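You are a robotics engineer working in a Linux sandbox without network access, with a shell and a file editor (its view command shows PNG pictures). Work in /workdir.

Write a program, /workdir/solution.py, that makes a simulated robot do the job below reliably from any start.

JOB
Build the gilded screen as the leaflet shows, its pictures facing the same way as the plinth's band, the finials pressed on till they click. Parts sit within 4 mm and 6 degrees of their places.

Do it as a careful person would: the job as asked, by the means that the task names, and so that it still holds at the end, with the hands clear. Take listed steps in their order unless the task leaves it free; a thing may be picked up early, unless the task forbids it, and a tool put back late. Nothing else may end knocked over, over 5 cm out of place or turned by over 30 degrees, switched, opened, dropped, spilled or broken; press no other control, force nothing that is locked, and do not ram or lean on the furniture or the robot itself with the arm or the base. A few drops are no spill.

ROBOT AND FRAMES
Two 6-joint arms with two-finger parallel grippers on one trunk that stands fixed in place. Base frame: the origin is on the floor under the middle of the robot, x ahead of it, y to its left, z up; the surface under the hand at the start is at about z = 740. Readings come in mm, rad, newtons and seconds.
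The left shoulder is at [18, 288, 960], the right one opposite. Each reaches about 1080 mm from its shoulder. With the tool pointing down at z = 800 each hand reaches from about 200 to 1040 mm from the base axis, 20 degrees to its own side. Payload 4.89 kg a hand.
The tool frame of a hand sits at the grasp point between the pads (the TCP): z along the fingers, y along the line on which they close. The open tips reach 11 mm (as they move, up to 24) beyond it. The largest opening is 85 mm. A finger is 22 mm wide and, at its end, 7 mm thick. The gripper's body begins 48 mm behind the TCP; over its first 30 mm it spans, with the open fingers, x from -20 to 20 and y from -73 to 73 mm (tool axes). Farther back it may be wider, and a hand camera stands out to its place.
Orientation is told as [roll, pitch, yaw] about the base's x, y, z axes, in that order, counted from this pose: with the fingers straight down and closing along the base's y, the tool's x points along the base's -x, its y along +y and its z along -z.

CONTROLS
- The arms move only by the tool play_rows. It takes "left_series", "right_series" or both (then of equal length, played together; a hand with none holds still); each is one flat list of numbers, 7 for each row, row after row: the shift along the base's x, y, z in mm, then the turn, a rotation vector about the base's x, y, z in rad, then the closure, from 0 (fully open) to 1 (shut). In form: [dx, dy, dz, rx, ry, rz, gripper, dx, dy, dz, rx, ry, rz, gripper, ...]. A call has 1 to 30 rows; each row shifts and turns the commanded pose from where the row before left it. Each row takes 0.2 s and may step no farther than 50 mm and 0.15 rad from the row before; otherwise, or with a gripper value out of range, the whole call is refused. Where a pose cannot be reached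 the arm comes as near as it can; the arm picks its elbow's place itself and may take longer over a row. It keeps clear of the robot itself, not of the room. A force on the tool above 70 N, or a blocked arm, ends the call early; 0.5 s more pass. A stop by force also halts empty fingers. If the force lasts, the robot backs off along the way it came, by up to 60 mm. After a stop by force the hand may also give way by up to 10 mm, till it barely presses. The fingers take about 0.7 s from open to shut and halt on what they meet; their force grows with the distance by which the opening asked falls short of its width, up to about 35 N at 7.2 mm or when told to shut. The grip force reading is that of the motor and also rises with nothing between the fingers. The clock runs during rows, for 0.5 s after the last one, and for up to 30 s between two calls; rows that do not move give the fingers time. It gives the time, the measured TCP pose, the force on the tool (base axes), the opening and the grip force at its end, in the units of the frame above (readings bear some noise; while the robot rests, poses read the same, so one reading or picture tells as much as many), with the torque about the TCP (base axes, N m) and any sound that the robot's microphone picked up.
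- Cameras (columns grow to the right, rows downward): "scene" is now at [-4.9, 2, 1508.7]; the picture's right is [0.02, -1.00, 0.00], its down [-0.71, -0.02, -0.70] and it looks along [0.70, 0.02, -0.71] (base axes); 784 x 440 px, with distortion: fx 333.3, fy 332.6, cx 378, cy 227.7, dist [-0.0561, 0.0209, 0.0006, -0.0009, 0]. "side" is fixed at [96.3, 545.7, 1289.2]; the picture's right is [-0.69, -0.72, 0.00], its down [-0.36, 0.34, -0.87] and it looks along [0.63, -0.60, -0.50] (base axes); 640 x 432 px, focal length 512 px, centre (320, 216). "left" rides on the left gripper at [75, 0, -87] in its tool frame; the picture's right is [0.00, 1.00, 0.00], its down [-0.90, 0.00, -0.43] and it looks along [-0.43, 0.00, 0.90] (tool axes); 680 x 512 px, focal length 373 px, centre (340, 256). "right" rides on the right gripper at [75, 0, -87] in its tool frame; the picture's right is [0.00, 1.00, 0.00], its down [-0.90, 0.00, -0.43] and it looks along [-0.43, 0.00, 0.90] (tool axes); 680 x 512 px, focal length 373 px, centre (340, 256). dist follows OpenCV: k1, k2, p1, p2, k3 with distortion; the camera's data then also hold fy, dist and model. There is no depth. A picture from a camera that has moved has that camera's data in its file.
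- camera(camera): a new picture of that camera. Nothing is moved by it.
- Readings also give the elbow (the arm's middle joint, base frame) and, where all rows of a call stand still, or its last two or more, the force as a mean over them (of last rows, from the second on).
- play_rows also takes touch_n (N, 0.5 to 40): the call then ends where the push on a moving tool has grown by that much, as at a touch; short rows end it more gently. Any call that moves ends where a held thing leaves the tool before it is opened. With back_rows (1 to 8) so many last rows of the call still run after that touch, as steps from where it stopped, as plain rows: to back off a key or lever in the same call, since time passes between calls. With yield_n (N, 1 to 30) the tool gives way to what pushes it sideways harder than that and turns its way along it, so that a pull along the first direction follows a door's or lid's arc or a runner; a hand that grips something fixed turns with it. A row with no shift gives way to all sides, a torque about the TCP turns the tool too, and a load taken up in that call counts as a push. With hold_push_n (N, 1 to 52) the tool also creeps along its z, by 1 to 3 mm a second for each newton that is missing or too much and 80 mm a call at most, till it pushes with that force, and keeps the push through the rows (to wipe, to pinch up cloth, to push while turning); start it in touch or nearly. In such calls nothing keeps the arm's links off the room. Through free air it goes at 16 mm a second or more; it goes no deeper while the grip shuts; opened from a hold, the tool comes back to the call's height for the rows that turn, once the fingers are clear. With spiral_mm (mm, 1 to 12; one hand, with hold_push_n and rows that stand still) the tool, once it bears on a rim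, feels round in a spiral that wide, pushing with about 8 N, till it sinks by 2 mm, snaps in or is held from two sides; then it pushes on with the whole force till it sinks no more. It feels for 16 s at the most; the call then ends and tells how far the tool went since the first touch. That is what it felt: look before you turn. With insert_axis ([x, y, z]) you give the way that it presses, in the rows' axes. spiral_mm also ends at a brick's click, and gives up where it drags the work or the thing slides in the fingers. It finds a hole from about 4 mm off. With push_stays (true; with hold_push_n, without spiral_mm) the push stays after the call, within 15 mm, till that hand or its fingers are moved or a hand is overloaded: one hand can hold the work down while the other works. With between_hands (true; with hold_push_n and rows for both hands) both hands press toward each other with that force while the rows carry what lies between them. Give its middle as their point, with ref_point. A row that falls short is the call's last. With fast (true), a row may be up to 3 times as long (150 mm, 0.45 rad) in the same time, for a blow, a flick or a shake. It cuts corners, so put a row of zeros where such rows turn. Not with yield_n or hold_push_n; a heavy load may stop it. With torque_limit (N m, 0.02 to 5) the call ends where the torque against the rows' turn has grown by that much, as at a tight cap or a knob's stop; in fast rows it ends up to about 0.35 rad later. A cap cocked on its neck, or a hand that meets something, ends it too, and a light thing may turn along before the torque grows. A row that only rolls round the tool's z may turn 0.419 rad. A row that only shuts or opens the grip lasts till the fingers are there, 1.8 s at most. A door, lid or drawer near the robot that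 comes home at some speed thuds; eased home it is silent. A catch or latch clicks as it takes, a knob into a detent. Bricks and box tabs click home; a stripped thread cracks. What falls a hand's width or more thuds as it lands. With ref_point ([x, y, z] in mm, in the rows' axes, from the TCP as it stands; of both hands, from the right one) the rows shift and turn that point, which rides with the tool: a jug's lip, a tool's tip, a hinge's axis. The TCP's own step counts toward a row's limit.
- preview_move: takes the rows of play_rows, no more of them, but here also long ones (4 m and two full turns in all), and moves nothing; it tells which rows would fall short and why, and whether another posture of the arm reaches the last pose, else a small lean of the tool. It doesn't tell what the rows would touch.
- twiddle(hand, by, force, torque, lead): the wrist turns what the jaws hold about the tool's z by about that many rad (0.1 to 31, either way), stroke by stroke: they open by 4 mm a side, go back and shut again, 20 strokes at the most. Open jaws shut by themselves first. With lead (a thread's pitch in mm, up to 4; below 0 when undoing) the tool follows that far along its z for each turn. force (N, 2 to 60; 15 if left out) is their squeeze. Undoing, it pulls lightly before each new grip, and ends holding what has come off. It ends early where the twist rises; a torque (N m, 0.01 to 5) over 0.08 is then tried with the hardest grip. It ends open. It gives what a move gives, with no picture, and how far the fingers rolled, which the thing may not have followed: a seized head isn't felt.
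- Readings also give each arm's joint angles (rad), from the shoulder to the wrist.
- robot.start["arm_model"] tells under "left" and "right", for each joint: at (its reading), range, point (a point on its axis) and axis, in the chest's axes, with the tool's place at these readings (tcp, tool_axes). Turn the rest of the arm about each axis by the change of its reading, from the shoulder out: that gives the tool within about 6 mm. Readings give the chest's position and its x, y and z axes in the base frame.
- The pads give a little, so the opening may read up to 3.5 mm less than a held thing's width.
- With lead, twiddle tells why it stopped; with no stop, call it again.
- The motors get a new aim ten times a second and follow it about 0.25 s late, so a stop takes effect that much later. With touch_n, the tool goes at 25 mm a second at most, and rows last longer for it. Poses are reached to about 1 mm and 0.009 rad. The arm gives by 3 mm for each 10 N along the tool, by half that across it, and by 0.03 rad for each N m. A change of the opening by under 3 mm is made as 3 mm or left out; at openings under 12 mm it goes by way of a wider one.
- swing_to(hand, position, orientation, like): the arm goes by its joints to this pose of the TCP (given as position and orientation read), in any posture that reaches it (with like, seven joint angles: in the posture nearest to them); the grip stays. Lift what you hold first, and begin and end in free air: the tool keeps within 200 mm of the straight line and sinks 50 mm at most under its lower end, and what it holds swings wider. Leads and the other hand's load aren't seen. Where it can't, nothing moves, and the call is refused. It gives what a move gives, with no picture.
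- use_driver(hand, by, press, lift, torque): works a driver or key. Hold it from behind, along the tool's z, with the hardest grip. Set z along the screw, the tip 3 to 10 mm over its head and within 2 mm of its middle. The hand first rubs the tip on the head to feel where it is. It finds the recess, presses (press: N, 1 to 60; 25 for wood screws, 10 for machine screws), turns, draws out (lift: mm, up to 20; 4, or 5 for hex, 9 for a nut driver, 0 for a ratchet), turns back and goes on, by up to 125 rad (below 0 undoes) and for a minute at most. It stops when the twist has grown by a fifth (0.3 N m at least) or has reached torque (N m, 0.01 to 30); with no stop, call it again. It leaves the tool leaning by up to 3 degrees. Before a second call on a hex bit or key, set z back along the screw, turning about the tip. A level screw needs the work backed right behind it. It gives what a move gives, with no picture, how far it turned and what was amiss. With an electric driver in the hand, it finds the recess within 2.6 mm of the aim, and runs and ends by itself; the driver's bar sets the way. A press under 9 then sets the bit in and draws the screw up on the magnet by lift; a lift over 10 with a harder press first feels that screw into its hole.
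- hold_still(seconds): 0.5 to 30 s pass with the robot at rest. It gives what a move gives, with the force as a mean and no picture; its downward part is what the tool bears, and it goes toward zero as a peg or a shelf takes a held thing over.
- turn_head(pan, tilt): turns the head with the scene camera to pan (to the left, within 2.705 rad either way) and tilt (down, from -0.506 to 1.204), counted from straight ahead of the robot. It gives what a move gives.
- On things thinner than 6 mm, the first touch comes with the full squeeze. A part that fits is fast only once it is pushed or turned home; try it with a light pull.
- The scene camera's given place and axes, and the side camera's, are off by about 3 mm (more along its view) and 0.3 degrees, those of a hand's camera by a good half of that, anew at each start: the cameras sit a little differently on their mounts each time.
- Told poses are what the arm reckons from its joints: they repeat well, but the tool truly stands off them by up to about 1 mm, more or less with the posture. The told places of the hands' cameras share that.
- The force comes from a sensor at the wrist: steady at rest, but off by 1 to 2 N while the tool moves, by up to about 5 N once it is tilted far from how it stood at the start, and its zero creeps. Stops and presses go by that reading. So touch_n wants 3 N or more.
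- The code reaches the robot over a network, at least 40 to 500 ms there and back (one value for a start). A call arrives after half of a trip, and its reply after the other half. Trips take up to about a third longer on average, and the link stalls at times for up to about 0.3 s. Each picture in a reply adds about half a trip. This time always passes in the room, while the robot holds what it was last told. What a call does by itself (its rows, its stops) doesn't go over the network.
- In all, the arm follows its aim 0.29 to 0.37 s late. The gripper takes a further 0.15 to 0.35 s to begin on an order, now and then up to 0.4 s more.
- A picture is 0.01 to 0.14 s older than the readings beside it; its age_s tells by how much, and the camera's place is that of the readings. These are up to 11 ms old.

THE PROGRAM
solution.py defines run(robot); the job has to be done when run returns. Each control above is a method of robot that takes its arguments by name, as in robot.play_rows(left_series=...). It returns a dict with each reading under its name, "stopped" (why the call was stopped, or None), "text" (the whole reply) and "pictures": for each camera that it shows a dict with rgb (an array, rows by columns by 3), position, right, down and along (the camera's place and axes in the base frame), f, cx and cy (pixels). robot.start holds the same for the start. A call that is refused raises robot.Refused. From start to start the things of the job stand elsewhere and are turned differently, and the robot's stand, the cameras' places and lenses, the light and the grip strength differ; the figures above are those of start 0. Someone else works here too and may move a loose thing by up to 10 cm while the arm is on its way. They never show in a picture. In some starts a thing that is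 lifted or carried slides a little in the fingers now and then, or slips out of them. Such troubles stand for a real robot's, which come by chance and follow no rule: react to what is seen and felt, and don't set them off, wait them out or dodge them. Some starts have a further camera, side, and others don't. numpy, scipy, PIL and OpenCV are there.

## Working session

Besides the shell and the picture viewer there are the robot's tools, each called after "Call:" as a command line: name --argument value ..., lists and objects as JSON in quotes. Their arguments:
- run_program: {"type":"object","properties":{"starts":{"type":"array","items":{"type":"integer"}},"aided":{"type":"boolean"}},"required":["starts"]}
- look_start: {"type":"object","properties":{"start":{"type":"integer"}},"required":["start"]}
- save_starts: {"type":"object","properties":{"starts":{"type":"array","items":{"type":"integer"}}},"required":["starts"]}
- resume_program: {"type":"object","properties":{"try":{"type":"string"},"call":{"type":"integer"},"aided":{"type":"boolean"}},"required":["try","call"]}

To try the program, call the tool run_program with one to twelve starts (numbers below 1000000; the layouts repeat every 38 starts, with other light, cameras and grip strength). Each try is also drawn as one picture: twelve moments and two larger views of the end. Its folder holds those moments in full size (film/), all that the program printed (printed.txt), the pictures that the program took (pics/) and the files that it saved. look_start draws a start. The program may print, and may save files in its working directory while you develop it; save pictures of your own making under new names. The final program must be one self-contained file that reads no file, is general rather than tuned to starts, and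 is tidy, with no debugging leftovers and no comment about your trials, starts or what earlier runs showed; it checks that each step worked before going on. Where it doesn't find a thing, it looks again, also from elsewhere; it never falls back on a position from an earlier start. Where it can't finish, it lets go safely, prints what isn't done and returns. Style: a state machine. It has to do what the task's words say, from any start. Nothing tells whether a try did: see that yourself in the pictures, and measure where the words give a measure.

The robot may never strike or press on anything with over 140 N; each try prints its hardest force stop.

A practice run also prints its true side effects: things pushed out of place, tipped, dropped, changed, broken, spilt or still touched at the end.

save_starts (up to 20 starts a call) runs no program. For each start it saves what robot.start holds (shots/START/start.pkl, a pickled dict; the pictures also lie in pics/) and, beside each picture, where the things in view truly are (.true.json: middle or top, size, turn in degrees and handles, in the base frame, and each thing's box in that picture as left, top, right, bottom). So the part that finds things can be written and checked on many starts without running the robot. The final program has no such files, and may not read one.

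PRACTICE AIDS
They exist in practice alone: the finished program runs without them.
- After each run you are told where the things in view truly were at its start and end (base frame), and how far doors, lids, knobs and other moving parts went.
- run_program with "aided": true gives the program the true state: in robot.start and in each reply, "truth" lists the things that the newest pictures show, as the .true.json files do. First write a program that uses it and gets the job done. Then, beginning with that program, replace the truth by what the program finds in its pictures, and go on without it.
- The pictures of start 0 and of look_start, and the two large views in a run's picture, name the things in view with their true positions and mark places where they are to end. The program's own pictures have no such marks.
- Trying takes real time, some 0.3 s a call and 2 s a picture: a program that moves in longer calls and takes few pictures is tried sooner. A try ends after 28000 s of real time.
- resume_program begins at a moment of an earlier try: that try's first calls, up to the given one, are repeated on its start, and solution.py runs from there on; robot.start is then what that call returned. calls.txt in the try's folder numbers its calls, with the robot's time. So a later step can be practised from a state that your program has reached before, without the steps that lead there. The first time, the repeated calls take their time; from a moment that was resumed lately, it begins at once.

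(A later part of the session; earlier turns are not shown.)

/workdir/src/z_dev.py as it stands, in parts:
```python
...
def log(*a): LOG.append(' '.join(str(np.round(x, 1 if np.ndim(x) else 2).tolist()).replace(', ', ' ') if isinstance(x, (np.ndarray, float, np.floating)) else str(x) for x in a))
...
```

Call:
run_program --starts '[1,2,5,6,7,8,9,10]'

```text
start 1: the program ran to its end; ended at 1522 s after 653 calls; force stops 0; side effects: none; picture: runs/016_start1/film.png
truly, at the start (base frame, mm): grooved post middle [794.0, 315.0, 848.0], turned -90.0 degrees; grooved post middle [794.0, 260.0, 848.0], turned -90.0 degrees; grooved post middle [794.0, 205.0, 848.0], turned -90.0 degrees; grooved post middle [794.0, 150.0, 848.0], turned -90.0 degrees; short green panel middle [754.0, -390.0, 776.0], turned -90.0 degrees; gilded rail middle [705.0, 368.0, 756.0], turned 134.0 degrees; short green panel middle [699.0, -290.0, 776.0], turned -90.0 degrees; gilded rail middle [882.0, 316.0, 748.0], turned 13.0 degrees; short green panel middle [699.0, -390.0, 776.0], turned -90.0 degrees; gilded rail middle [646.0, 230.0, 760.0], turned -42.0 degrees; lily panel middle [809.0, -390.0, 792.0], turned -90.0 degrees; olive panel middle [754.0, -290.0, 792.0], turned -90.0 degrees; star panel middle [809.0, -290.0, 792.0], turned -90.0 degrees; top beam middle [585.0, -79.0, 761.0], turned 91.0 degrees; sun crest middle [639.0, -390.0, 789.0], turned -90.0 degrees; acorn finial middle [522.0, 190.0, 750.0], turned 143.0 degrees
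truly, at the end (base frame, mm): grooved post middle [714.0, -168.0, 852.0], turned -89.0 degrees; grooved post middle [714.0, -86.0, 852.0], turned -91.0 degrees; grooved post middle [714.0, -4.0, 852.0], turned 90.0 degrees; grooved post middle [714.0, 78.0, 852.0], turned 90.0 degrees; short green panel middle [714.0, -126.0, 802.0], turned -90.0 degrees; gilded rail middle [714.0, 38.0, 830.0], turned 90.0 degrees; short green panel middle [714.0, -45.0, 802.0], turned -90.0 degrees; gilded rail middle [714.0, -44.0, 830.0], turned 91.0 degrees; short green panel middle [714.0, 38.0, 802.0], turned -90.0 degrees; gilded rail middle [714.0, -128.0, 830.0], turned -90.0 degrees; lily panel middle [714.0, 37.0, 874.0], turned -89.0 degrees; olive panel middle [715.0, -44.0, 874.0], turned -90.0 degrees; star panel middle [713.0, -127.0, 874.0], turned -90.0 degrees; top beam middle [713.0, -44.0, 921.0], turned 90.0 degrees; sun crest middle [713.0, -44.0, 951.0], turned -89.0 degrees; acorn finial middle [714.0, 78.0, 948.0], turned 137.0 degrees
built 19 calls 653 t 1522 real 1995 cpu 278 MB 289

start 2: the program ran to its end; ended at 1365 s after 649 calls; force stops 0; side effects: none; picture: runs/016_start2/film.png
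truly, at the start (base frame, mm): grooved post middle [844.0, 415.0, 848.0], turned -90.0 degrees; grooved post middle [844.0, 360.0, 848.0], turned -90.0 degrees; grooved post middle [844.0, 305.0, 848.0], turned -90.0 degrees; grooved post middle [844.0, 250.0, 848.0], turned -90.0 degrees; short green panel middle [804.0, -290.0, 776.0], turned -90.0 degrees; gilded rail middle [710.0, 306.0, 760.0], turned 137.0 degrees; short green panel middle [749.0, -190.0, 776.0], turned -90.0 degrees; gilded rail middle [676.0, 228.0, 760.0], turned 179.0 degrees; short green panel middle [749.0, -290.0, 776.0], turned -90.0 degrees; gilded rail middle [751.0, 466.0, 748.0], turned -180.0 degrees; lily panel middle [859.0, -290.0, 792.0], turned -90.0 degrees; olive panel middle [804.0, -190.0, 792.0], turned -90.0 degrees; star panel middle [859.0, -190.0, 792.0], turned -90.0 degrees; top beam middle [604.0, -10.0, 761.0], turned 86.0 degrees; sun crest middle [689.0, -290.0, 789.0], turned -90.0 degrees; acorn finial middle [575.0, 300.0, 750.0], turned 80.0 degrees
truly, at the end (base frame, mm): grooved post middle [763.0, 178.0, 852.0], turned -90.0 degrees; grooved post middle [764.0, 96.0, 852.0], turned -90.0 degrees; grooved post middle [764.0, 15.0, 852.0], turned 90.0 degrees; grooved post middle [764.0, -67.0, 852.0], turned 90.0 degrees; short green panel middle [764.0, -27.0, 802.0], turned -90.0 degrees; gilded rail middle [764.0, 56.0, 830.0], turned -90.0 degrees; short green panel middle [764.0, 137.0, 802.0], turned -89.0 degrees; gilded rail middle [764.0, -27.0, 830.0], turned -89.0 degrees; short green panel middle [764.0, 55.0, 802.0], turned -90.0 degrees; gilded rail middle [764.0, 136.0, 830.0], turned -90.0 degrees; lily panel middle [764.0,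 136.0, 874.0], turned -90.0 degrees; olive panel middle [764.0, 56.0, 874.0], turned -90.0 degrees; star panel middle [764.0, -27.0, 874.0], turned -90.0 degrees; top beam middle [763.0, 55.0, 921.0], turned -90.0 degrees; sun crest middle [763.0, 56.0, 951.0], turned -90.0 degrees; acorn finial middle [764.0, 15.0, 948.0], turned 62.0 degrees
built 19 calls 649 t 1365 real 1855 cpu 272 MB 293

start 5: the program ran to its end; ended at 1684 s after 769 calls; force stops 0; side effects: none; picture: runs/016_start5/film.png
truly, at the start (base frame, mm): grooved post middle [694.0, 365.0, 848.0], turned -90.0 degrees; grooved post middle [694.0, 310.0, 848.0], turned -90.0 degrees; grooved post middle [694.0, 255.0, 848.0], turned -90.0 degrees; grooved post middle [694.0, 200.0, 848.0], turned -90.0 degrees; short green panel middle [654.0, -340.0, 776.0], turned -90.0 degrees; gilded rail middle [743.0, 416.0, 757.0], turned 107.0 degrees; short green panel middle [599.0, -240.0, 776.0], turned -90.0 degrees; gilded rail middle [599.0, 232.0, 760.0], turned -48.0 degrees; short green panel middle [599.0, -340.0, 776.0], turned -90.0 degrees; gilded rail middle [522.0, 341.0, 760.0], turned 144.0 degrees; lily panel middle [709.0, -340.0, 792.0], turned -90.0 degrees; olive panel middle [654.0, -240.0, 792.0], turned -90.0 degrees; star panel middle [709.0, -240.0, 792.0], turned -90.0 degrees; top beam middle [447.0, -18.0, 761.0], turned -95.0 degrees; sun crest middle [539.0, -340.0, 789.0], turned -90.0 degrees; acorn finial middle [533.0, 119.0, 762.0], turned 115.0 degrees
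truly, at the end (base frame, mm): grooved post middle [614.0, 46.0, 852.0], turned -90.0 degrees; grooved post middle [614.0, 128.0, 852.0], turned 90.0 degrees; grooved post middle [614.0, -118.0, 852.0], turned 90.0 degrees; grooved post middle [614.0, -36.0, 852.0], turned -90.0 degrees; short green panel middle [614.0, -78.0, 802.0], turned -89.0 degrees; gilded rail middle [615.0, 87.0, 830.0], turned -90.0 degrees; short green panel middle [614.0, 5.0, 802.0], turned -90.0 degrees; gilded rail middle [614.0, 5.0, 830.0], turned 90.0 degrees; short green panel middle [614.0, 88.0, 802.0], turned -90.0 degrees; gilded rail middle [614.0, -78.0, 830.0], turned -90.0 degrees; lily panel middle [614.0, 87.0, 874.0], turned -90.0 degrees; olive panel middle [614.0, 4.0, 874.0], turned -91.0 degrees; star panel middle [613.0, -77.0, 874.0], turned -90.0 degrees; top beam middle [614.0, 5.0, 921.0], turned 90.0 degrees; sun crest middle [539.0, -340.0, 789.0], turned -90.0 degrees; acorn finial middle [614.0, 46.0, 948.0], turned 169.0 degrees
built 17 calls 769 t 1684 real 2070 cpu 330 MB 287 ALI:post APP:fini APP:fini APP:fini APP:fini APP:fini APP:fini REC:fini REC:fini REC:fini REC:fini REC:fini

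start 6: the program ran to its end; ended at 1281 s after 681 calls; force stops 0; side effects: none; picture: runs/016_start6/film.png
truly, at the start (base frame, mm): grooved post middle [744.0, 315.0, 848.0], turned -90.0 degrees; grooved post middle [744.0, 260.0, 848.0], turned -90.0 degrees; grooved post middle [744.0, 205.0, 848.0], turned -90.0 degrees; grooved post middle [744.0, 150.0, 848.0], turned -90.0 degrees; short green panel middle [704.0, -390.0, 776.0], turned -90.0 degrees; gilded rail middle [581.0, 294.0, 760.0], turned -114.0 degrees; short green panel middle [649.0, -290.0, 776.0], turned -90.0 degrees; gilded rail middle [826.0, 330.0, 754.0], turned -10.0 degrees; short green panel middle [649.0, -390.0, 776.0], turned -90.0 degrees; gilded rail middle [664.0, 214.0, 760.0], turned -146.0 degrees; lily panel middle [759.0, -390.0, 792.0], turned -90.0 degrees; olive panel middle [704.0, -290.0, 792.0], turned -90.0 degrees; star panel middle [759.0, -290.0, 792.0], turned -90.0 degrees; top beam middle [472.0, 54.0, 749.0], turned -90.0 degrees; sun crest middle [589.0, -390.0, 789.0], turned -90.0 degrees; acorn finial middle [532.0, 299.0, 762.0], turned 18.0 degrees
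truly, at the end (base frame, mm): grooved post middle [665.0, -5.0, 852.0], turned -90.0 degrees; grooved post middle [665.0, 77.0, 852.0], turned -90.0 degrees; grooved post middle [665.0, -169.0, 852.0], turned 90.0 degrees; grooved post middle [665.0, -87.0, 852.0], turned -89.0 degrees; short green panel middle [664.0, -129.0, 802.0], turned -90.0 degrees; gilded rail middle [665.0, 37.0, 830.0], turned 90.0 degrees; short green panel middle [665.0, -46.0, 802.0], turned -89.0 degrees; gilded rail middle [665.0, -127.0, 830.0], turned 89.0 degrees; short green panel middle [665.0, 36.0, 802.0], turned -90.0 degrees; gilded rail middle [665.0, -47.0, 830.0], turned -90.0 degrees; lily panel middle [665.0, 37.0, 874.0], turned -91.0 degrees; olive panel middle [664.0, -46.0, 874.0], turned -90.0 degrees; star panel middle [665.0, -128.0, 874.0], turned -90.0 degrees; top beam middle [472.0, 54.0, 749.0], turned -90.0 degrees; sun crest middle [589.0, -390.0, 789.0], turned -90.0 degrees; acorn finial middle [532.0, 299.0, 762.0], turned 18.0 degrees
built 13 calls 681 t 1281 real 1667 cpu 308 MB 293 ALI:post ALI:post GRA:post

start 7: the program ran to its end; ended at 1420 s after 661 calls; force stops 1, the hardest at 88 N; side effects: screen finial4 on the floor; picture: runs/016_start7/film.png
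truly, at the start (base frame, mm): grooved post middle [794.0, 315.0, 848.0], turned -90.0 degrees; grooved post middle [794.0, 260.0, 848.0], turned -90.0 degrees; grooved post middle [794.0, 205.0, 848.0], turned -90.0 degrees; grooved post middle [794.0, 150.0, 848.0], turned -90.0 degrees; short green panel middle [754.0, -390.0, 776.0], turned -90.0 degrees; gilded rail middle [702.0, 176.0, 760.0], turned 76.0 degrees; short green panel middle [699.0, -290.0, 776.0], turned -90.0 degrees; gilded rail middle [616.0, 178.0, 760.0], turned -1.0 degrees; short green panel middle [699.0, -390.0, 776.0], turned -90.0 degrees; gilded rail middle [878.0, 324.0, 748.0], turned 115.0 degrees; lily panel middle [809.0, -390.0, 792.0], turned -90.0 degrees; olive panel middle [754.0, -290.0, 792.0], turned -90.0 degrees; star panel middle [809.0, -290.0, 792.0], turned -90.0 degrees; top beam middle [572.0, -136.0, 761.0], turned 102.0 degrees; sun crest middle [639.0, -390.0, 789.0], turned -90.0 degrees; acorn finial middle [578.0, 377.0, 750.0], turned 69.0 degrees
truly, at the end (base frame, mm): grooved post middle [761.0, 25.0, 852.0], turned -53.0 degrees; grooved post middle [711.0, 90.0, 852.0], turned -52.0 degrees; grooved post middle [661.0, 155.0, 852.0], turned 127.0 degrees; grooved post middle [811.0, -40.0, 852.0], turned 127.0 degrees; short green panel middle [786.0, -7.0, 802.0], turned -52.0 degrees; gilded rail middle [657.0, 267.0, 760.0], turned 76.0 degrees; short green panel middle [737.0, 57.0, 802.0], turned -52.0 degrees; gilded rail middle [737.0, 57.0, 830.0], turned -53.0 degrees; short green panel middle [687.0, 122.0, 802.0], turned -53.0 degrees; gilded rail middle [786.0, -9.0, 830.0], turned 127.0 degrees; lily panel middle [755.0, -300.0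, 793.0], turned -91.0 degrees; olive panel middle [702.0, -199.0, 793.0], turned -91.0 degrees; star panel middle [756.0, -200.0, 793.0], turned -91.0 degrees; top beam middle [524.0, -44.0, 761.0], turned 102.0 degrees; sun crest middle [589.0, -299.0, 789.0], turned -91.0 degrees; acorn finial middle [592.0, 486.0, 750.0], turned -123.0 degrees
built 9 calls 661 t 1419 real 1860 cpu 393 MB 306 INS:post INS:post APP:rail

start 8: the program ran to its end; ended at 1725 s after 781 calls; force stops 0; side effects: none; picture: runs/016_start8/film.png
truly, at the start (base frame, mm): grooved post middle [694.0, 465.0, 848.0], turned -90.0 degrees; grooved post middle [694.0, 410.0, 848.0], turned -90.0 degrees; grooved post middle [694.0, 355.0, 848.0], turned -90.0 degrees; grooved post middle [694.0, 300.0, 848.0], turned -90.0 degrees; short green panel middle [654.0, -240.0, 776.0], turned -90.0 degrees; gilded rail middle [578.0, 340.0, 760.0], turned -72.0 degrees; short green panel middle [599.0, -140.0, 776.0], turned -90.0 degrees; gilded rail middle [740.0, 502.0, 760.0], turned 3.0 degrees; short green panel middle [599.0, -240.0, 776.0], turned -90.0 degrees; gilded rail middle [790.0, 400.0, 748.0], turned -19.0 degrees; lily panel middle [709.0, -240.0, 792.0], turned -90.0 degrees; olive panel middle [654.0, -140.0, 792.0], turned -90.0 degrees; star panel middle [709.0, -140.0, 792.0], turned -90.0 degrees; top beam middle [512.0, 3.0, 761.0], turned -99.0 degrees; sun crest middle [539.0, -240.0, 789.0], turned -90.0 degrees; acorn finial middle [454.0, 539.0, 750.0], turned 52.0 degrees
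truly, at the end (base frame, mm): grooved post middle [614.0, 228.0, 852.0], turned -90.0 degrees; grooved post middle [614.0, 146.0, 852.0], turned -90.0 degrees; grooved post middle [613.0, -18.0, 852.0], turned -90.0 degrees; grooved post middle [613.0, 64.0, 852.0], turned 90.0 degrees; short green panel middle [614.0, 24.0, 802.0], turned -90.0 degrees; gilded rail middle [614.0, 187.0, 830.0], turned -90.0 degrees; short green panel middle [614.0, 105.0, 802.0], turned -89.0 degrees; gilded rail middle [614.0, 22.0, 830.0], turned -90.0 degrees; short green panel middle [614.0, 188.0, 802.0], turned -90.0 degrees; gilded rail middle [613.0, 104.0, 830.0], turned -90.0 degrees; lily panel middle [613.0, 188.0, 874.0], turned -91.0 degrees; olive panel middle [613.0, 106.0, 874.0], turned -90.0 degrees; star panel middle [613.0, 24.0, 874.0], turned -90.0 degrees; top beam middle [613.0, 105.0, 921.0], turned 90.0 degrees; sun crest middle [613.0, 105.0, 951.0], turned -91.0 degrees; acorn finial middle [614.0, 228.0, 948.0], turned 9.0 degrees
built 19 calls 781 t 1724 real 2134 cpu 301 MB 293 REL:fini REC:fini REC:fini REC:fini REC:fini REC:fini REC:fini REC:fini REC:fini REC:fini REC:fini REC:fini

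start 9: the program ran to its end; ended at 593 s after 254 calls; force stops 0; side effects: none; picture: runs/016_start9/film.png
truly, at the start (base frame, mm): grooved post middle [644.0, 465.0, 848.0], turned -90.0 degrees; grooved post middle [644.0, 410.0, 848.0], turned -90.0 degrees; grooved post middle [644.0, 355.0, 848.0], turned -90.0 degrees; grooved post middle [644.0, 300.0, 848.0], turned -90.0 degrees; short green panel middle [604.0, -240.0, 776.0], turned -90.0 degrees; gilded rail middle [681.0, 381.0, 760.0], turned 82.0 degrees; short green panel middle [549.0, -140.0, 776.0], turned -90.0 degrees; gilded rail middle [499.0, 332.0, 760.0], turned 22.0 degrees; short green panel middle [549.0, -240.0, 776.0], turned -90.0 degrees; gilded rail middle [503.0, 401.0, 760.0], turned -107.0 degrees; lily panel middle [659.0, -240.0, 792.0], turned -90.0 degrees; olive panel middle [604.0, -140.0, 792.0], turned -90.0 degrees; star panel middle [659.0, -140.0, 792.0], turned -90.0 degrees; top beam middle [429.0, 131.0, 761.0], turned 97.0 degrees; sun crest middle [489.0, -240.0, 789.0], turned -90.0 degrees; acorn finial middle [403.0, 535.0, 750.0], turned 112.0 degrees
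truly, at the end (base frame, mm): grooved post middle [564.0, 64.0, 852.0], turned 91.0 degrees; grooved post middle [564.0, 146.0, 852.0], turned -90.0 degrees; grooved post middle [564.0, 228.0, 852.0], turned 90.0 degrees; grooved post middle [564.0, -18.0, 852.0], turned -89.0 degrees; short green panel middle [604.0, -240.0, 776.0], turned -90.0 degrees; gilded rail middle [681.0, 381.0, 760.0], turned 82.0 degrees; short green panel middle [564.0, 187.0, 802.0], turned -90.0 degrees; gilded rail middle [499.0, 332.0, 760.0], turned 22.0 degrees; short green panel middle [549.0, -240.0, 776.0], turned -90.0 degrees; gilded rail middle [503.0, 401.0, 760.0], turned -107.0 degrees; lily panel middle [659.0, -240.0, 792.0], turned -90.0 degrees; olive panel middle [604.0, -140.0, 792.0], turned -90.0 degrees; star panel middle [659.0, -140.0, 792.0], turned -90.0 degrees; top beam middle [429.0, 131.0, 761.0], turned 97.0 degrees; sun crest middle [489.0, -240.0, 789.0], turned -90.0 degrees; acorn finial middle [403.0, 535.0, 750.0], turned 112.0 degrees
built 5 calls 254 t 593 real 804 cpu 152 MB 309 APP:gree APP:gree APP:gree APP:gree APP:gree APP:gree APP:gree REC:gree REC:gree REC:gree REC:gree REC:gree

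start 10: the program ran to its end; ended at 1469 s after 598 calls; force stops 0; side effects: none; picture: runs/016_start10/film.png
truly, at the start (base frame, mm): grooved post middle [844.0, 365.0, 848.0], turned -90.0 degrees; grooved post middle [844.0, 310.0, 848.0], turned -90.0 degrees; grooved post middle [844.0, 255.0, 848.0], turned -90.0 degrees; grooved post middle [844.0, 200.0, 848.0], turned -90.0 degrees; short green panel middle [804.0, -340.0, 776.0], turned -90.0 degrees; gilded rail middle [761.0, 222.0, 760.0], turned 81.0 degrees; short green panel middle [749.0, -240.0, 776.0], turned -90.0 degrees; gilded rail middle [913.0, 353.0, 749.0], turned 92.0 degrees; short green panel middle [749.0, -340.0, 776.0], turned -90.0 degrees; gilded rail middle [754.0, 369.0, 760.0], turned 70.0 degrees; lily panel middle [859.0, -340.0, 792.0], turned -90.0 degrees; olive panel middle [804.0, -240.0, 792.0], turned -90.0 degrees; star panel middle [859.0, -240.0, 792.0], turned -90.0 degrees; top beam middle [637.0, 5.0, 761.0], turned -90.0 degrees; sun crest middle [689.0, -340.0, 789.0], turned -90.0 degrees; acorn finial middle [636.0, 322.0, 763.0], turned -170.0 degrees
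truly, at the end (base frame, mm): grooved post middle [764.0, 46.0, 852.0], turned 90.0 degrees; grooved post middle [764.0, -36.0, 852.0], turned -89.0 degrees; grooved post middle [764.0, 128.0, 852.0], turned -89.0 degrees; grooved post middle [764.0, -118.0, 852.0], turned 90.0 degrees; short green panel middle [765.0, -78.0, 802.0], turned -90.0 degrees; gilded rail middle [765.0, -78.0, 830.0], turned -90.0 degrees; short green panel middle [764.0, 6.0, 802.0], turned -90.0 degrees; gilded rail middle [764.0, 87.0, 830.0], turned 89.0 degrees; short green panel middle [764.0, 86.0, 802.0], turned -90.0 degrees; gilded rail middle [764.0, 5.0, 830.0], turned -90.0 degrees; lily panel middle [765.0, 87.0, 874.0], turned -90.0 degrees; olive panel middle [764.0, 5.0, 874.0], turned -90.0 degrees; star panel middle [764.0, -77.0, 874.0], turned -90.0 degrees; top beam middle [765.0, 5.0, 921.0], turned 90.0 degrees; sun crest middle [689.0, -340.0, 789.0], turned -90.0 degrees; acorn finial middle [764.0, -36.0, 948.0], turned 153.0 degrees
built 16 calls 598 t 1469 real 1937 cpu 380 MB 306 INS:star APP:fini APP:fini APP:fini APP:fini APP:fini APP:fini APP:fini APP:fini APP:fini APP:fini APP:fini
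```

```bash
cd /workdir && cat > tr.sh <<'E'
#!/bin/bash
# tr.sh RUN [before] [after] [max]: the log round the first troubles
d=$(ls -d /workdir/runs/$1 | tail -1); grep -v "PRINT While\|  paint" $d/log.txt | grep -m${4:-1} -B${2:-14} -A${3:-6} "TROUBLE" | cut -c1-${5:-190}
E
chmod +x tr.sh; for s in 9 10; do echo "=== $s"; grep TROUBLE runs/016_start$s/log.txt | uniq -c; done; ./tr.sh 016_start9 14 14; echo; grep -v "  paint" runs/016_start10/log.txt | grep -B12 -A14 -m1 "no free way\|fell short" | cut -c1-190
```

```text
=== 9
      7   TROUBLE no free way for the left hand
     11   TROUBLE the left hand fell short of its goal: None
=== 10
      1   TROUBLE the star panel stuck on its way down
     15   TROUBLE no free way for the left hand
   #206 l 23 rows [0.0 -1.0 -85.0] {'touch_n': 8} -> [564.7 189.0 869.6] F [0.5 0.7 0.7] w 8.0  
   #207 l 6 rows [0.0 0.0 -4.0] {'touch_n': 5} -> [564.2 189.0 865.7] F [0.1 0.5 1.1] w 8.0  
RELEASE call 207 t 474.9 real 672
   #208 l 2 rows [0.0 0.0 0.0]  -> [564.2 189.0 865.8] F [0.4 0.5 1.2] w 16.8  
   #209 l 6 rows [1.0 0.0 70.0]  -> [565.0 189.2 935.5] F [0.4 0.9 0.0] w 16.8  
CHECK call 209 t 478.8 real 676
   #210 camera {'camera': 'left'}
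   #211 camera {'camera': 'right'}
  measure 2 q 0.55 off [-0.3 -1.8 0.2 -0.5 0.7 0.1] moved [-0.8 -2.3 -0.4 -0.5 0.7 0.1] anchor [-0.0 0.2] jig [564.4 106.2 781.9 -0.1] 1s
   #212 r 21 rows [-17.0 -586.0 136.0]  -> [469.7 -470.9 1080.4] F [0.1 0.3 -0.7] w 85.3  
CHOOSE call 212 t 485.9 real 683
  plan green panel 0.0 cost 5.81 sink 30 from [-11.0 -347.3 -3.8] [('left', 8, 22, [0.0, 0.0, 54.1], [0.0, 0.0, -1.0])]
APPROACH call 212 t 485.9 real 691
   #213 r 2 rows [0.0 1.0 0.0]  -> [469.8 -469.9 1080.2] F [0.2 -0.2 -1.0] w 85.3  
  TROUBLE no free way for the left hand
RECOVER call 213 t 493.7 real 696
   #214 l 2 rows [0.0 0.0 0.0]  -> [565.1 189.1 935.4] F [0.6 0.3 -0.1] w 22.0  
   #215 l 6 rows [1.0 0.0 70.0]  -> [565.7 188.9 1005.2] F [0.5 0.5 0.1] w 22.0  
CHOOSE call 215 t 497.4 real 698
  plan green panel 0.0 cost 5.81 sink 30 from [-11.0 -347.3 -3.8] [('left', 8, 22, [0.0, 0.0, 54.1], [0.0, 0.0, -1.0])]
APPROACH call 215 t 497.4 real 704
   #216 r 2 rows [0.0 0.0 0.0]  -> [469.8 -469.9 1080.2] F [0.0 0.1 -0.9] w 85.3  
  TROUBLE no free way for the left hand
RECOVER call 216 t 504.9 real 709
   #217 l 2 rows [0.0 0.0 0.0]  -> [565.7 188.9 1005.3] F [0.5 0.5 0.3] w 22.0  
   #218 l 6 rows [1.0 0.0 70.0]  -> [566.8 189.2 1075.7] F [0.4 0.3 0.7] w 22.0  
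CHOOSE call 218 t 508.4 real 712
  plan green panel 0.0 cost 5.81 sink 30 from [-11.0 -347.3 -3.8] [('left', 8, 22, [0.0, 0.0, 54.1], [0.0, 0.0, -1.0])]
APPROACH call 218 t 508.4 real 718

   #519 camera {'camera': 'right'}
  measure 2 q 0.62 off [-0.4 0.2 1.4 0.8 0.0] moved [-0.2 0.2 1.4 -0.0 0.7 -0.0] anchor [-0.1 -0.3] jig [765.3 4.9 781.9 -0.0] 1s
   #520 r 15 rows [-294.0 -470.0 29.0]  -> [469.3 -470.3 1080.6] F [1.0 0.7 0.2] w 85.2  
CHOOSE call 520 t 1179.5 real 1537
  plan finial 41.0 cost 4.02 sink 0 from [89.4 127.2 -20.1] [('left', 20.8, 34.8, [-15.8, 0.0, 24.8], [0.97, -0.0, -0.26])]
APPROACH call 520 t 1179.5 real 1541
   #521 l 3 rows [0.0 0.0 40.0]  -> [679.6 -36.3 1010.0] F [-0.6 1.9 1.6] w 85.2  
   #522 l 11 rows [175.0 210.0 -29.0]  -> [854.0 173.5 981.1] F [0.6 1.8 2.2] w 85.2  
   #523 l 5 rows [1.0 0.0 -150.0]  -> [854.7 173.7 831.0] F [0.5 1.8 2.5] w 85.2  
   #524 camera {'camera': 'left'}
  follow finial True q 0.78 [-0.1 -1.7 -0.6 0.6 0.1 -0.0]
   #525 r 2 rows [0.0 0.0 -1.0]  -> [469.6 -470.1 1079.7] F [0.5 1.1 0.1] w 85.2  
  TROUBLE no free way for the left hand
  PRINT While trying to come near the part and see where it lies: no free way for the left hand.
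RECOVER call 525 t 1194.4 real 1556
   #526 l 2 rows [0.0 0.0 0.0]  -> [854.7 173.7 831.2] F [0.7 1.7 2.7] w 35.2  
   #527 l 6 rows [-30.0 31.0 55.0]  -> [824.5 204.7 885.9] F [0.8 1.3 2.1] w 35.2  
CHOOSE call 527 t 1199.8 real 1560
  plan finial 41.0 cost 4.42 sink 0 from [87.6 127.9 -20.1] [('left', 20.8, 34.8, [-17.0, 0.0, 20.5], [1.0, -0.0, 0.0])]
APPROACH call 527 t 1199.8 real 1564
   #528 l 3 rows [28.0 -30.0 -55.0]  -> [853.1 174.3 830.9] F [0.7 2.0 2.9] w 85.2  
   #529 camera {'camera': 'left'}
  follow finial True q 0.79 [-0.4 0.2 0.3 -0.2 0.2 0.0]
   #530 r 2 rows [0.0 0.0 0.0]  -> [469.6 -470.4 1079.7] F [1.3 1.2 0.6] w 85.2  
  TROUBLE no free way for the left hand
  PRINT While trying to come near the part and see where it lies: no free way for the left hand.
RECOVER call 530 t 1211.3 real 1584
```

```bash
cd /workdir && for s in 5 6 7 8; do echo "=== $s"; grep "TROUBLE\|PRINT [^W]" runs/016_start$s/log.txt | uniq -c; done
```

```text
=== 5
      1   TROUBLE the post could not be lined up
      6   TROUBLE no free way for the right hand
     12   TROUBLE the right hand fell short of its goal: None
      1   PRINT Not done: finial, crest.
=== 6
      2   TROUBLE the post could not be lined up
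      1   TROUBLE the left hand fell short of its goal: stopped in row 6 (left hand): the held thing left the tool; the commanded pose is now the measured one
      1   PRINT Looking for the post again.
      1   PRINT Not done: beam, finial, finial, finial, finial, crest.
=== 7
      1   PRINT Looking for the post again.
      2   TROUBLE the post did not go in
      1   PRINT Looking for the post again.
      1   TROUBLE the right hand fell short of its goal: stopped in row 10 (right hand): the force on the tool passed its limit at 88 N (the readings are from after the stop); the commanded pose is now the measured one
      2   PRINT Looking for the rail again.
      1   PRINT Not done: rail, star panel, olive panel, lily panel, beam, finial, finial, finial, finial, crest.
=== 8
      2   PRINT Looking for the finial again.
     15   TROUBLE the left hand fell short of its goal: None
      3   TROUBLE the crest did not go in
      1   PRINT Looking for the crest again.
      1   PRINT The screen is built.
```

```bash
cd /workdir && grep -v "PRINT While\|  paint" runs/016_start7/log.txt | grep -B16 -A4 -m1 "88 N" | cut -c1-200; ./tr.sh 016_start7 45 45 1 170
```

```text
INSERT call 340 t 712.8 real 993
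   #341 r 12 rows [0.0 0.0 -10.0] {'touch_n': 5} -> [714.2 -140.2 956.8] F [-0.2 0.2 0.3] w 8.2  
   #342 r 23 rows [0.0 0.0 -85.0] {'touch_n': 8} -> [714.4 -140.2 871.3] F [0.0 -0.4 0.7] w 8.2  
   #343 r 7 rows [0.0 0.0 -5.0] {'touch_n': 5} -> [714.4 -140.2 866.5] F [0.1 0.2 0.3] w 8.2  
RELEASE call 343 t 725.0 real 1004
   #344 r 2 rows [0.0 0.0 0.0]  -> [714.3 -140.2 866.5] F [0.2 0.2 0.2] w 16.7  
   #345 r 6 rows [0.0 0.0 70.0]  -> [714.2 -140.2 936.4] F [0.3 -0.3 -0.3] w 16.7  
CHECK call 345 t 728.6 real 1006
   #346 camera {'camera': 'right'}
   #347 camera {'camera': 'left'}
  measure 2 q 0.48 off [-1.3 -1.2 1.0 -0.1 0.2 0.5] moved [-1.1 -1.3 1.1 -0.1 0.2 0.2] anchor [0.6 -0.1] jig [714.8 -58.5 781.0 -0.4] 1s
   #348 l 19 rows [-167.0 538.0 137.0]  -> [469.6 469.6 1081.1] F [0.2 -0.6 -0.1] w 85.3  
CHOOSE call 348 t 734.5 real 1012
  plan rail -82.0 cost 3.1 sink 16 from [-98.1 224.2 -23.9] [('right', 18, 40, [0.0, 0.0, 29.6], [0.0, 0.0, -1.0])]
APPROACH call 348 t 734.5 real 1017
   #349 r 2 rows [-28.0 0.0 28.0]  -> [686.4 -140.2 964.6] F [-0.1 -0.2 -0.1] w 85.3  
   #350 r 12 rows [-112.0 231.0 -117.0]  -> [614.6 15.9 912.6] F [0.5 0.0 -0.6] w 85.3 stopped in row 10 (right hand): the force on the tool passed its limit at 88 N (the readings are from after the s
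  TROUBLE the right hand fell short of its goal: stopped in row 10 (right hand): the force on the tool passed its limit at 88 N (the readings are from after the stop); the commanded pose is now the me
RECOVER call 350 t 743.6 real 1039
   #351 r 2 rows [0.0 0.0 0.0]  -> [617.8 8.7 924.5] F [1.5 -9.1 15.1] w 41.5  {'heard': 'thud'}
   #352 r 6 rows [-33.0 -38.0 49.0]  -> [582.8 -25.0 965.3] F [0.7 0.1 -0.2] w 40.1  
  search rail False [([167.0, 367.0, -38.0], 0.61), ([-10.0, 208.0, -26.0], 0.57), ([-95.0, 211.0, -21.0], 0.51)] 6s
CHOOSE call 111 t 243.5 real 427
  plan post 41.0 cost 1.85 sink 0 from [86.1 288.9 61.1] [('left', 22, 44, [0.0, 0.0, 130.9], [0.0, 0.0, -1.0])]
APPROACH call 111 t 243.5 real 430
   #112 l 17 rows [243.0 -275.0 -184.0]  -> [713.1 195.0 895.6] F [-1.0 -0.5 -1.9] w 85.3  
   #113 camera {'camera': 'left'}
  follow post True q 0.75 [-0.2 1.7 -1.8 -0.0 0.0 0.0]
   #114 l 3 rows [0.0 0.0 40.0]  -> [713.2 194.8 935.9] F [-0.7 -1.0 -2.5] w 44.9  
   #115 l 10 rows [85.0 53.0 6.0]  -> [798.2 247.5 941.8] F [0.3 -0.1 -0.3] w 44.9  
   #116 camera {'camera': 'left'}
  follow post True q 0.58 [-2.3 -0.6 0.0 0.0 -0.0 -0.3]
GRASP call 116 t 265.0 real 446
   #117 l 2 rows [-2.0 0.0 0.0]  -> [796.2 247.5 941.9] F [0.3 0.2 -0.1] w 44.9  
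   #118 l 13 rows [0.0 0.0 -35.0] {'touch_n': 5} -> [795.9 247.7 907.7] F [0.0 -0.1 0.5] w 44.9  
   #119 l 2 rows [0.0 0.0 0.0]  -> [795.9 247.7 907.7] F [0.0 0.0 0.7] w 22.1  
   #120 l 7 rows [0.0 0.0 40.0]  -> [796.0 247.7 947.8] F [0.2 0.3 -1.1] w 22.1  
CARRY call 120 t 274.0 real 454
   #121 l 2 rows [-28.0 0.0 28.0]  -> [767.7 247.7 975.8] F [0.2 -0.2 -0.7] w 22.1  
   #122 l 8 rows [-54.0 -250.0 -31.0]  -> [714.4 -2.1 944.7] F [-0.1 0.3 -0.5] w 22.1  
   #123 r 16 rows [162.0 504.0 -230.0]  -> [630.8 33.7 850.5] F [1.6 0.3 0.7] w 85.3  
ALIGN call 123 t 282.1 real 464
   #124 camera {'camera': 'left'}
   #125 camera {'camera': 'right'}
  lock False [0.0 0.0 0.0]
  lock True [-1.7 12.1 -0.1]
  measure 2 q 0.48 off [0.6 -0.7 31.3 0.4 -0.2 0.0] moved [-0.5 -0.1 -0.4 0.5 0.1 0.1] anchor [0.0 0.0] jig [714.0 -43.1 782.0 0.2] 1s
   #126 l 3 rows [-2.0 2.0 -7.0] {'touch_n': 8} -> [712.2 -0.1 937.8] F [0.2 0.1 -0.5] w 22.1  
   #127 l 3 rows [4.0 -2.0 -1.0] {'touch_n': 8} -> [716.0 -1.5 936.8] F [0.0 0.2 -0.5] w 22.1  
   #128 l 2 rows [0.0 2.0 0.0] {'touch_n': 8} -> [715.9 -0.4 936.7] F [-0.1 0.3 -0.9] w 22.1  
   #129 camera {'camera': 'left'}
   #130 camera {'camera': 'right'}
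  lock False [0.0 0.0 0.0]
  lock True [-1.7 12.6 0.4]
  measure 2 q 0.51 off [0.5 -1.0 23.3 -0.7 0.7 0.2] moved [0.3 -0.3 -0.1 -0.3 0.1 0.2] anchor [-0.0 -0.0] jig [714.0 -43.1 782.0 0.1] 1s
   #131 l 2 rows [-3.0 0.0 1.0] {'touch_n': 8} -> [712.9 -0.1 937.7] F [-0.1 -0.1 -0.4] w 22.1  
   #132 camera {'camera': 'left'}
   #133 camera {'camera': 'right'}
  lock False [0.0 0.0 0.0]
  lock True [-1.7 12.6 0.4]
  measure 2 q 0.52 off [-0.7 0.6 23.8 0.2 -0.4 0.1] moved [0.0 -0.3 -0.5 0.4 -0.1 -0.1] anchor [0.0 0.0] jig [714.5 -43.7 782.0 0.1] 1s
   #134 l 2 rows [2.0 -2.0 0.0] {'touch_n': 8} -> [715.3 -2.4 937.9] F [-0.3 0.2 -0.4] w 22.1  
   #135 l 2 rows [-2.0 3.0 0.0] {'touch_n': 8} -> [712.8 0.9 937.1] F [-0.2 0.1 -0.4] w 22.1  
   #136 l 2 rows [2.0 -3.0 1.0] {'touch_n': 8} -> [715.1 -2.1 938.8] F [0.0 0.1 -1.0] w 22.1  
INSERT call 136 t 295.5 real 486
   #137 l 12 rows [0.0 0.0 -10.0] {'touch_n': 5} -> [715.1 -1.9 931.6] F [-0.6 0.1 3.8] w 22.1  
  TROUBLE the post did not go in
RECOVER call 137 t 298.6 real 490
   #138 l 4 rows [0.0 0.0 14.0]  -> [715.2 -1.8 942.8] F [-0.4 0.2 -0.7] w 22.1  
REPLAN call 138 t 300.2 real 492
  plan post 41.0 cost 1.22 sink 0 from [82.4 290.7 59.4] [('left', 22.1, None, [0.1, 2.3, 132.0], [0.0, -0.01, -1.0])]
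CARRY call 138 t 300.2 real 492
   #139 l 2 rows [-1.0 1.0 3.0]  -> [714.5 -0.7 945.8] F [-0.1 -0.1 -0.7] w 22.1  
   #140 r 2 rows [1.0 0.0 0.0]  -> [632.4 33.6 850.7] F [1.5 0.6 0.8] w 85.3  
ALIGN call 140 t 303.0 real 496
   #141 camera {'camera': 'left'}
   #142 camera {'camera': 'right'}
  lock False [0.0 0.0 0.0]
  lock True [-1.7 12.6 0.4]
  measure 2 q 0.52 off [-0.9 0.1 31.7 -0.0 0.1 0.2] moved [-0.3 -0.6 -0.3 -0.2 0.0 0.2] anchor [0.0 0.0] jig [714.7 -44.3 782.0 0.1] 1s
   #143 l 4 rows [1.0 0.0 -8.0] {'touch_n': 8} -> [715.7 -1.1 937.9] F [-0.2 0.0 -0.8] w 22.1  
   #144 l 2 rows [1.0 -1.0 0.0] {'touch_n': 8} -> [715.5 -2.0 937.6] F [0.3 0.2 -0.6] w 22.1  
   #145 l 2 rows [0.0 1.0 1.0] {'touch_n': 8} -> [715.6 -0.9 938.8] F [0.0 -0.2 -0.8] w 22.1  
   #146 camera {'camera': 'left'}
   #147 camera {'camera': 'right'}
  lock False [0.0 0.0 0.0]
  lock True [-1.7 12.6 0.4]
  measure 2 q 0.53 off [0.5 0.3 25.2 -0.3 0.1 0.5] moved [0.2 0.8 0.5 -0.2 -0.0 0.3] anchor [0.0 0.0] jig [714.7 -44.3 782.0 0.1] 1s
   #148 l 2 rows [1.0 1.0 -1.0] {'touch_n': 8} -> [716.6 0.0 938.5] F [-0.3 -0.1 -0.7] w 22.1  
   #149 l 3 rows [-3.0 -3.0 -1.0] {'touch_n': 8} -> [714.4 -2.8 936.7] F [0.1 0.4 -0.9] w 22.1  
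INSERT call 149 t 312.9 real 511
   #150 l 12 rows [0.0 0.0 -10.0] {'touch_n': 5} -> [714.3 -2.6 931.5] F [-0.1 0.2 0.6] w 22.1 stopped in row 11 (left hand): touch 
  TROUBLE the post did not go in
RECOVER call 150 t 315.7 real 515
   #151 l 4 rows [0.0 0.0 14.0]  -> [714.2 -2.6 945.2] F [0.0 0.2 -0.7] w 22.1  
SET_DOWN call 151 t 317.3 real 517
   #152 l 2 rows [-24.0 15.0 28.0]  -> [689.8 11.9 973.7] F [0.2 0.0 -0.9] w 22.1  
   #153 l 14 rows [-66.0 264.0 -50.0]  -> [624.0 276.2 924.5] F [-0.2 0.2 -0.6] w 22.1  
   #154 l 24 rows [0.0 -1.0 -33.0] {'touch_n': 4} -> [624.0 276.1 901.7] F [-0.2 0.2 -0.1] w 22.1 stopped in row 19 (left hand): touch 
   #155 l 2 rows [0.0 0.0 0.0]  -> [624.0 276.1 901.7] F [0.0 0.2 -0.3] w 31.3  
   #156 l 6 rows [0.0 0.0 70.0]  -> [623.8 275.9 971.7] F [-0.1 0.2 -0.8] w 31.3  
  PRINT Looking for the post again.
SEARCH call 156 t 330.5 real 537
   #157 l 8 rows [-154.0 194.0 108.0]  -> [470.1 469.6 1079.8] F [0.3 0.2 -0.1] w 31.3  
   #158 r 16 rows [-162.0 -504.0 229.0]  -> [469.9 -469.8 1080.2] F [-0.3 0.3 0.1] w 85.3  
   #159 l 7 rows [124.0 -112.0 -150.0]  -> [593.3 357.2 929.4] F [0.1 0.6 -0.5] w 85.3  
   #160 camera {'camera': 'left'}
   #161 l 6 rows [162.0 -2.0 -25.0]  -> [755.6 354.9 904.1] F [-0.6 0.7 -0.3] w 85.3  
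   #162 camera {'camera': 'left'}
   #163 l 10 rows [-175.0 -196.0 13.0]  -> [581.0 159.1 917.1] F [0.5 -0.7 -0.4] w 85.3  
   #164 camera {'camera': 'left'}
   #165 l 9 rows [123.0 -13.0 -13.0]  -> [704.0 146.7 904.3] F [-0.5 -1.0 -0.2] w 85.3  
```

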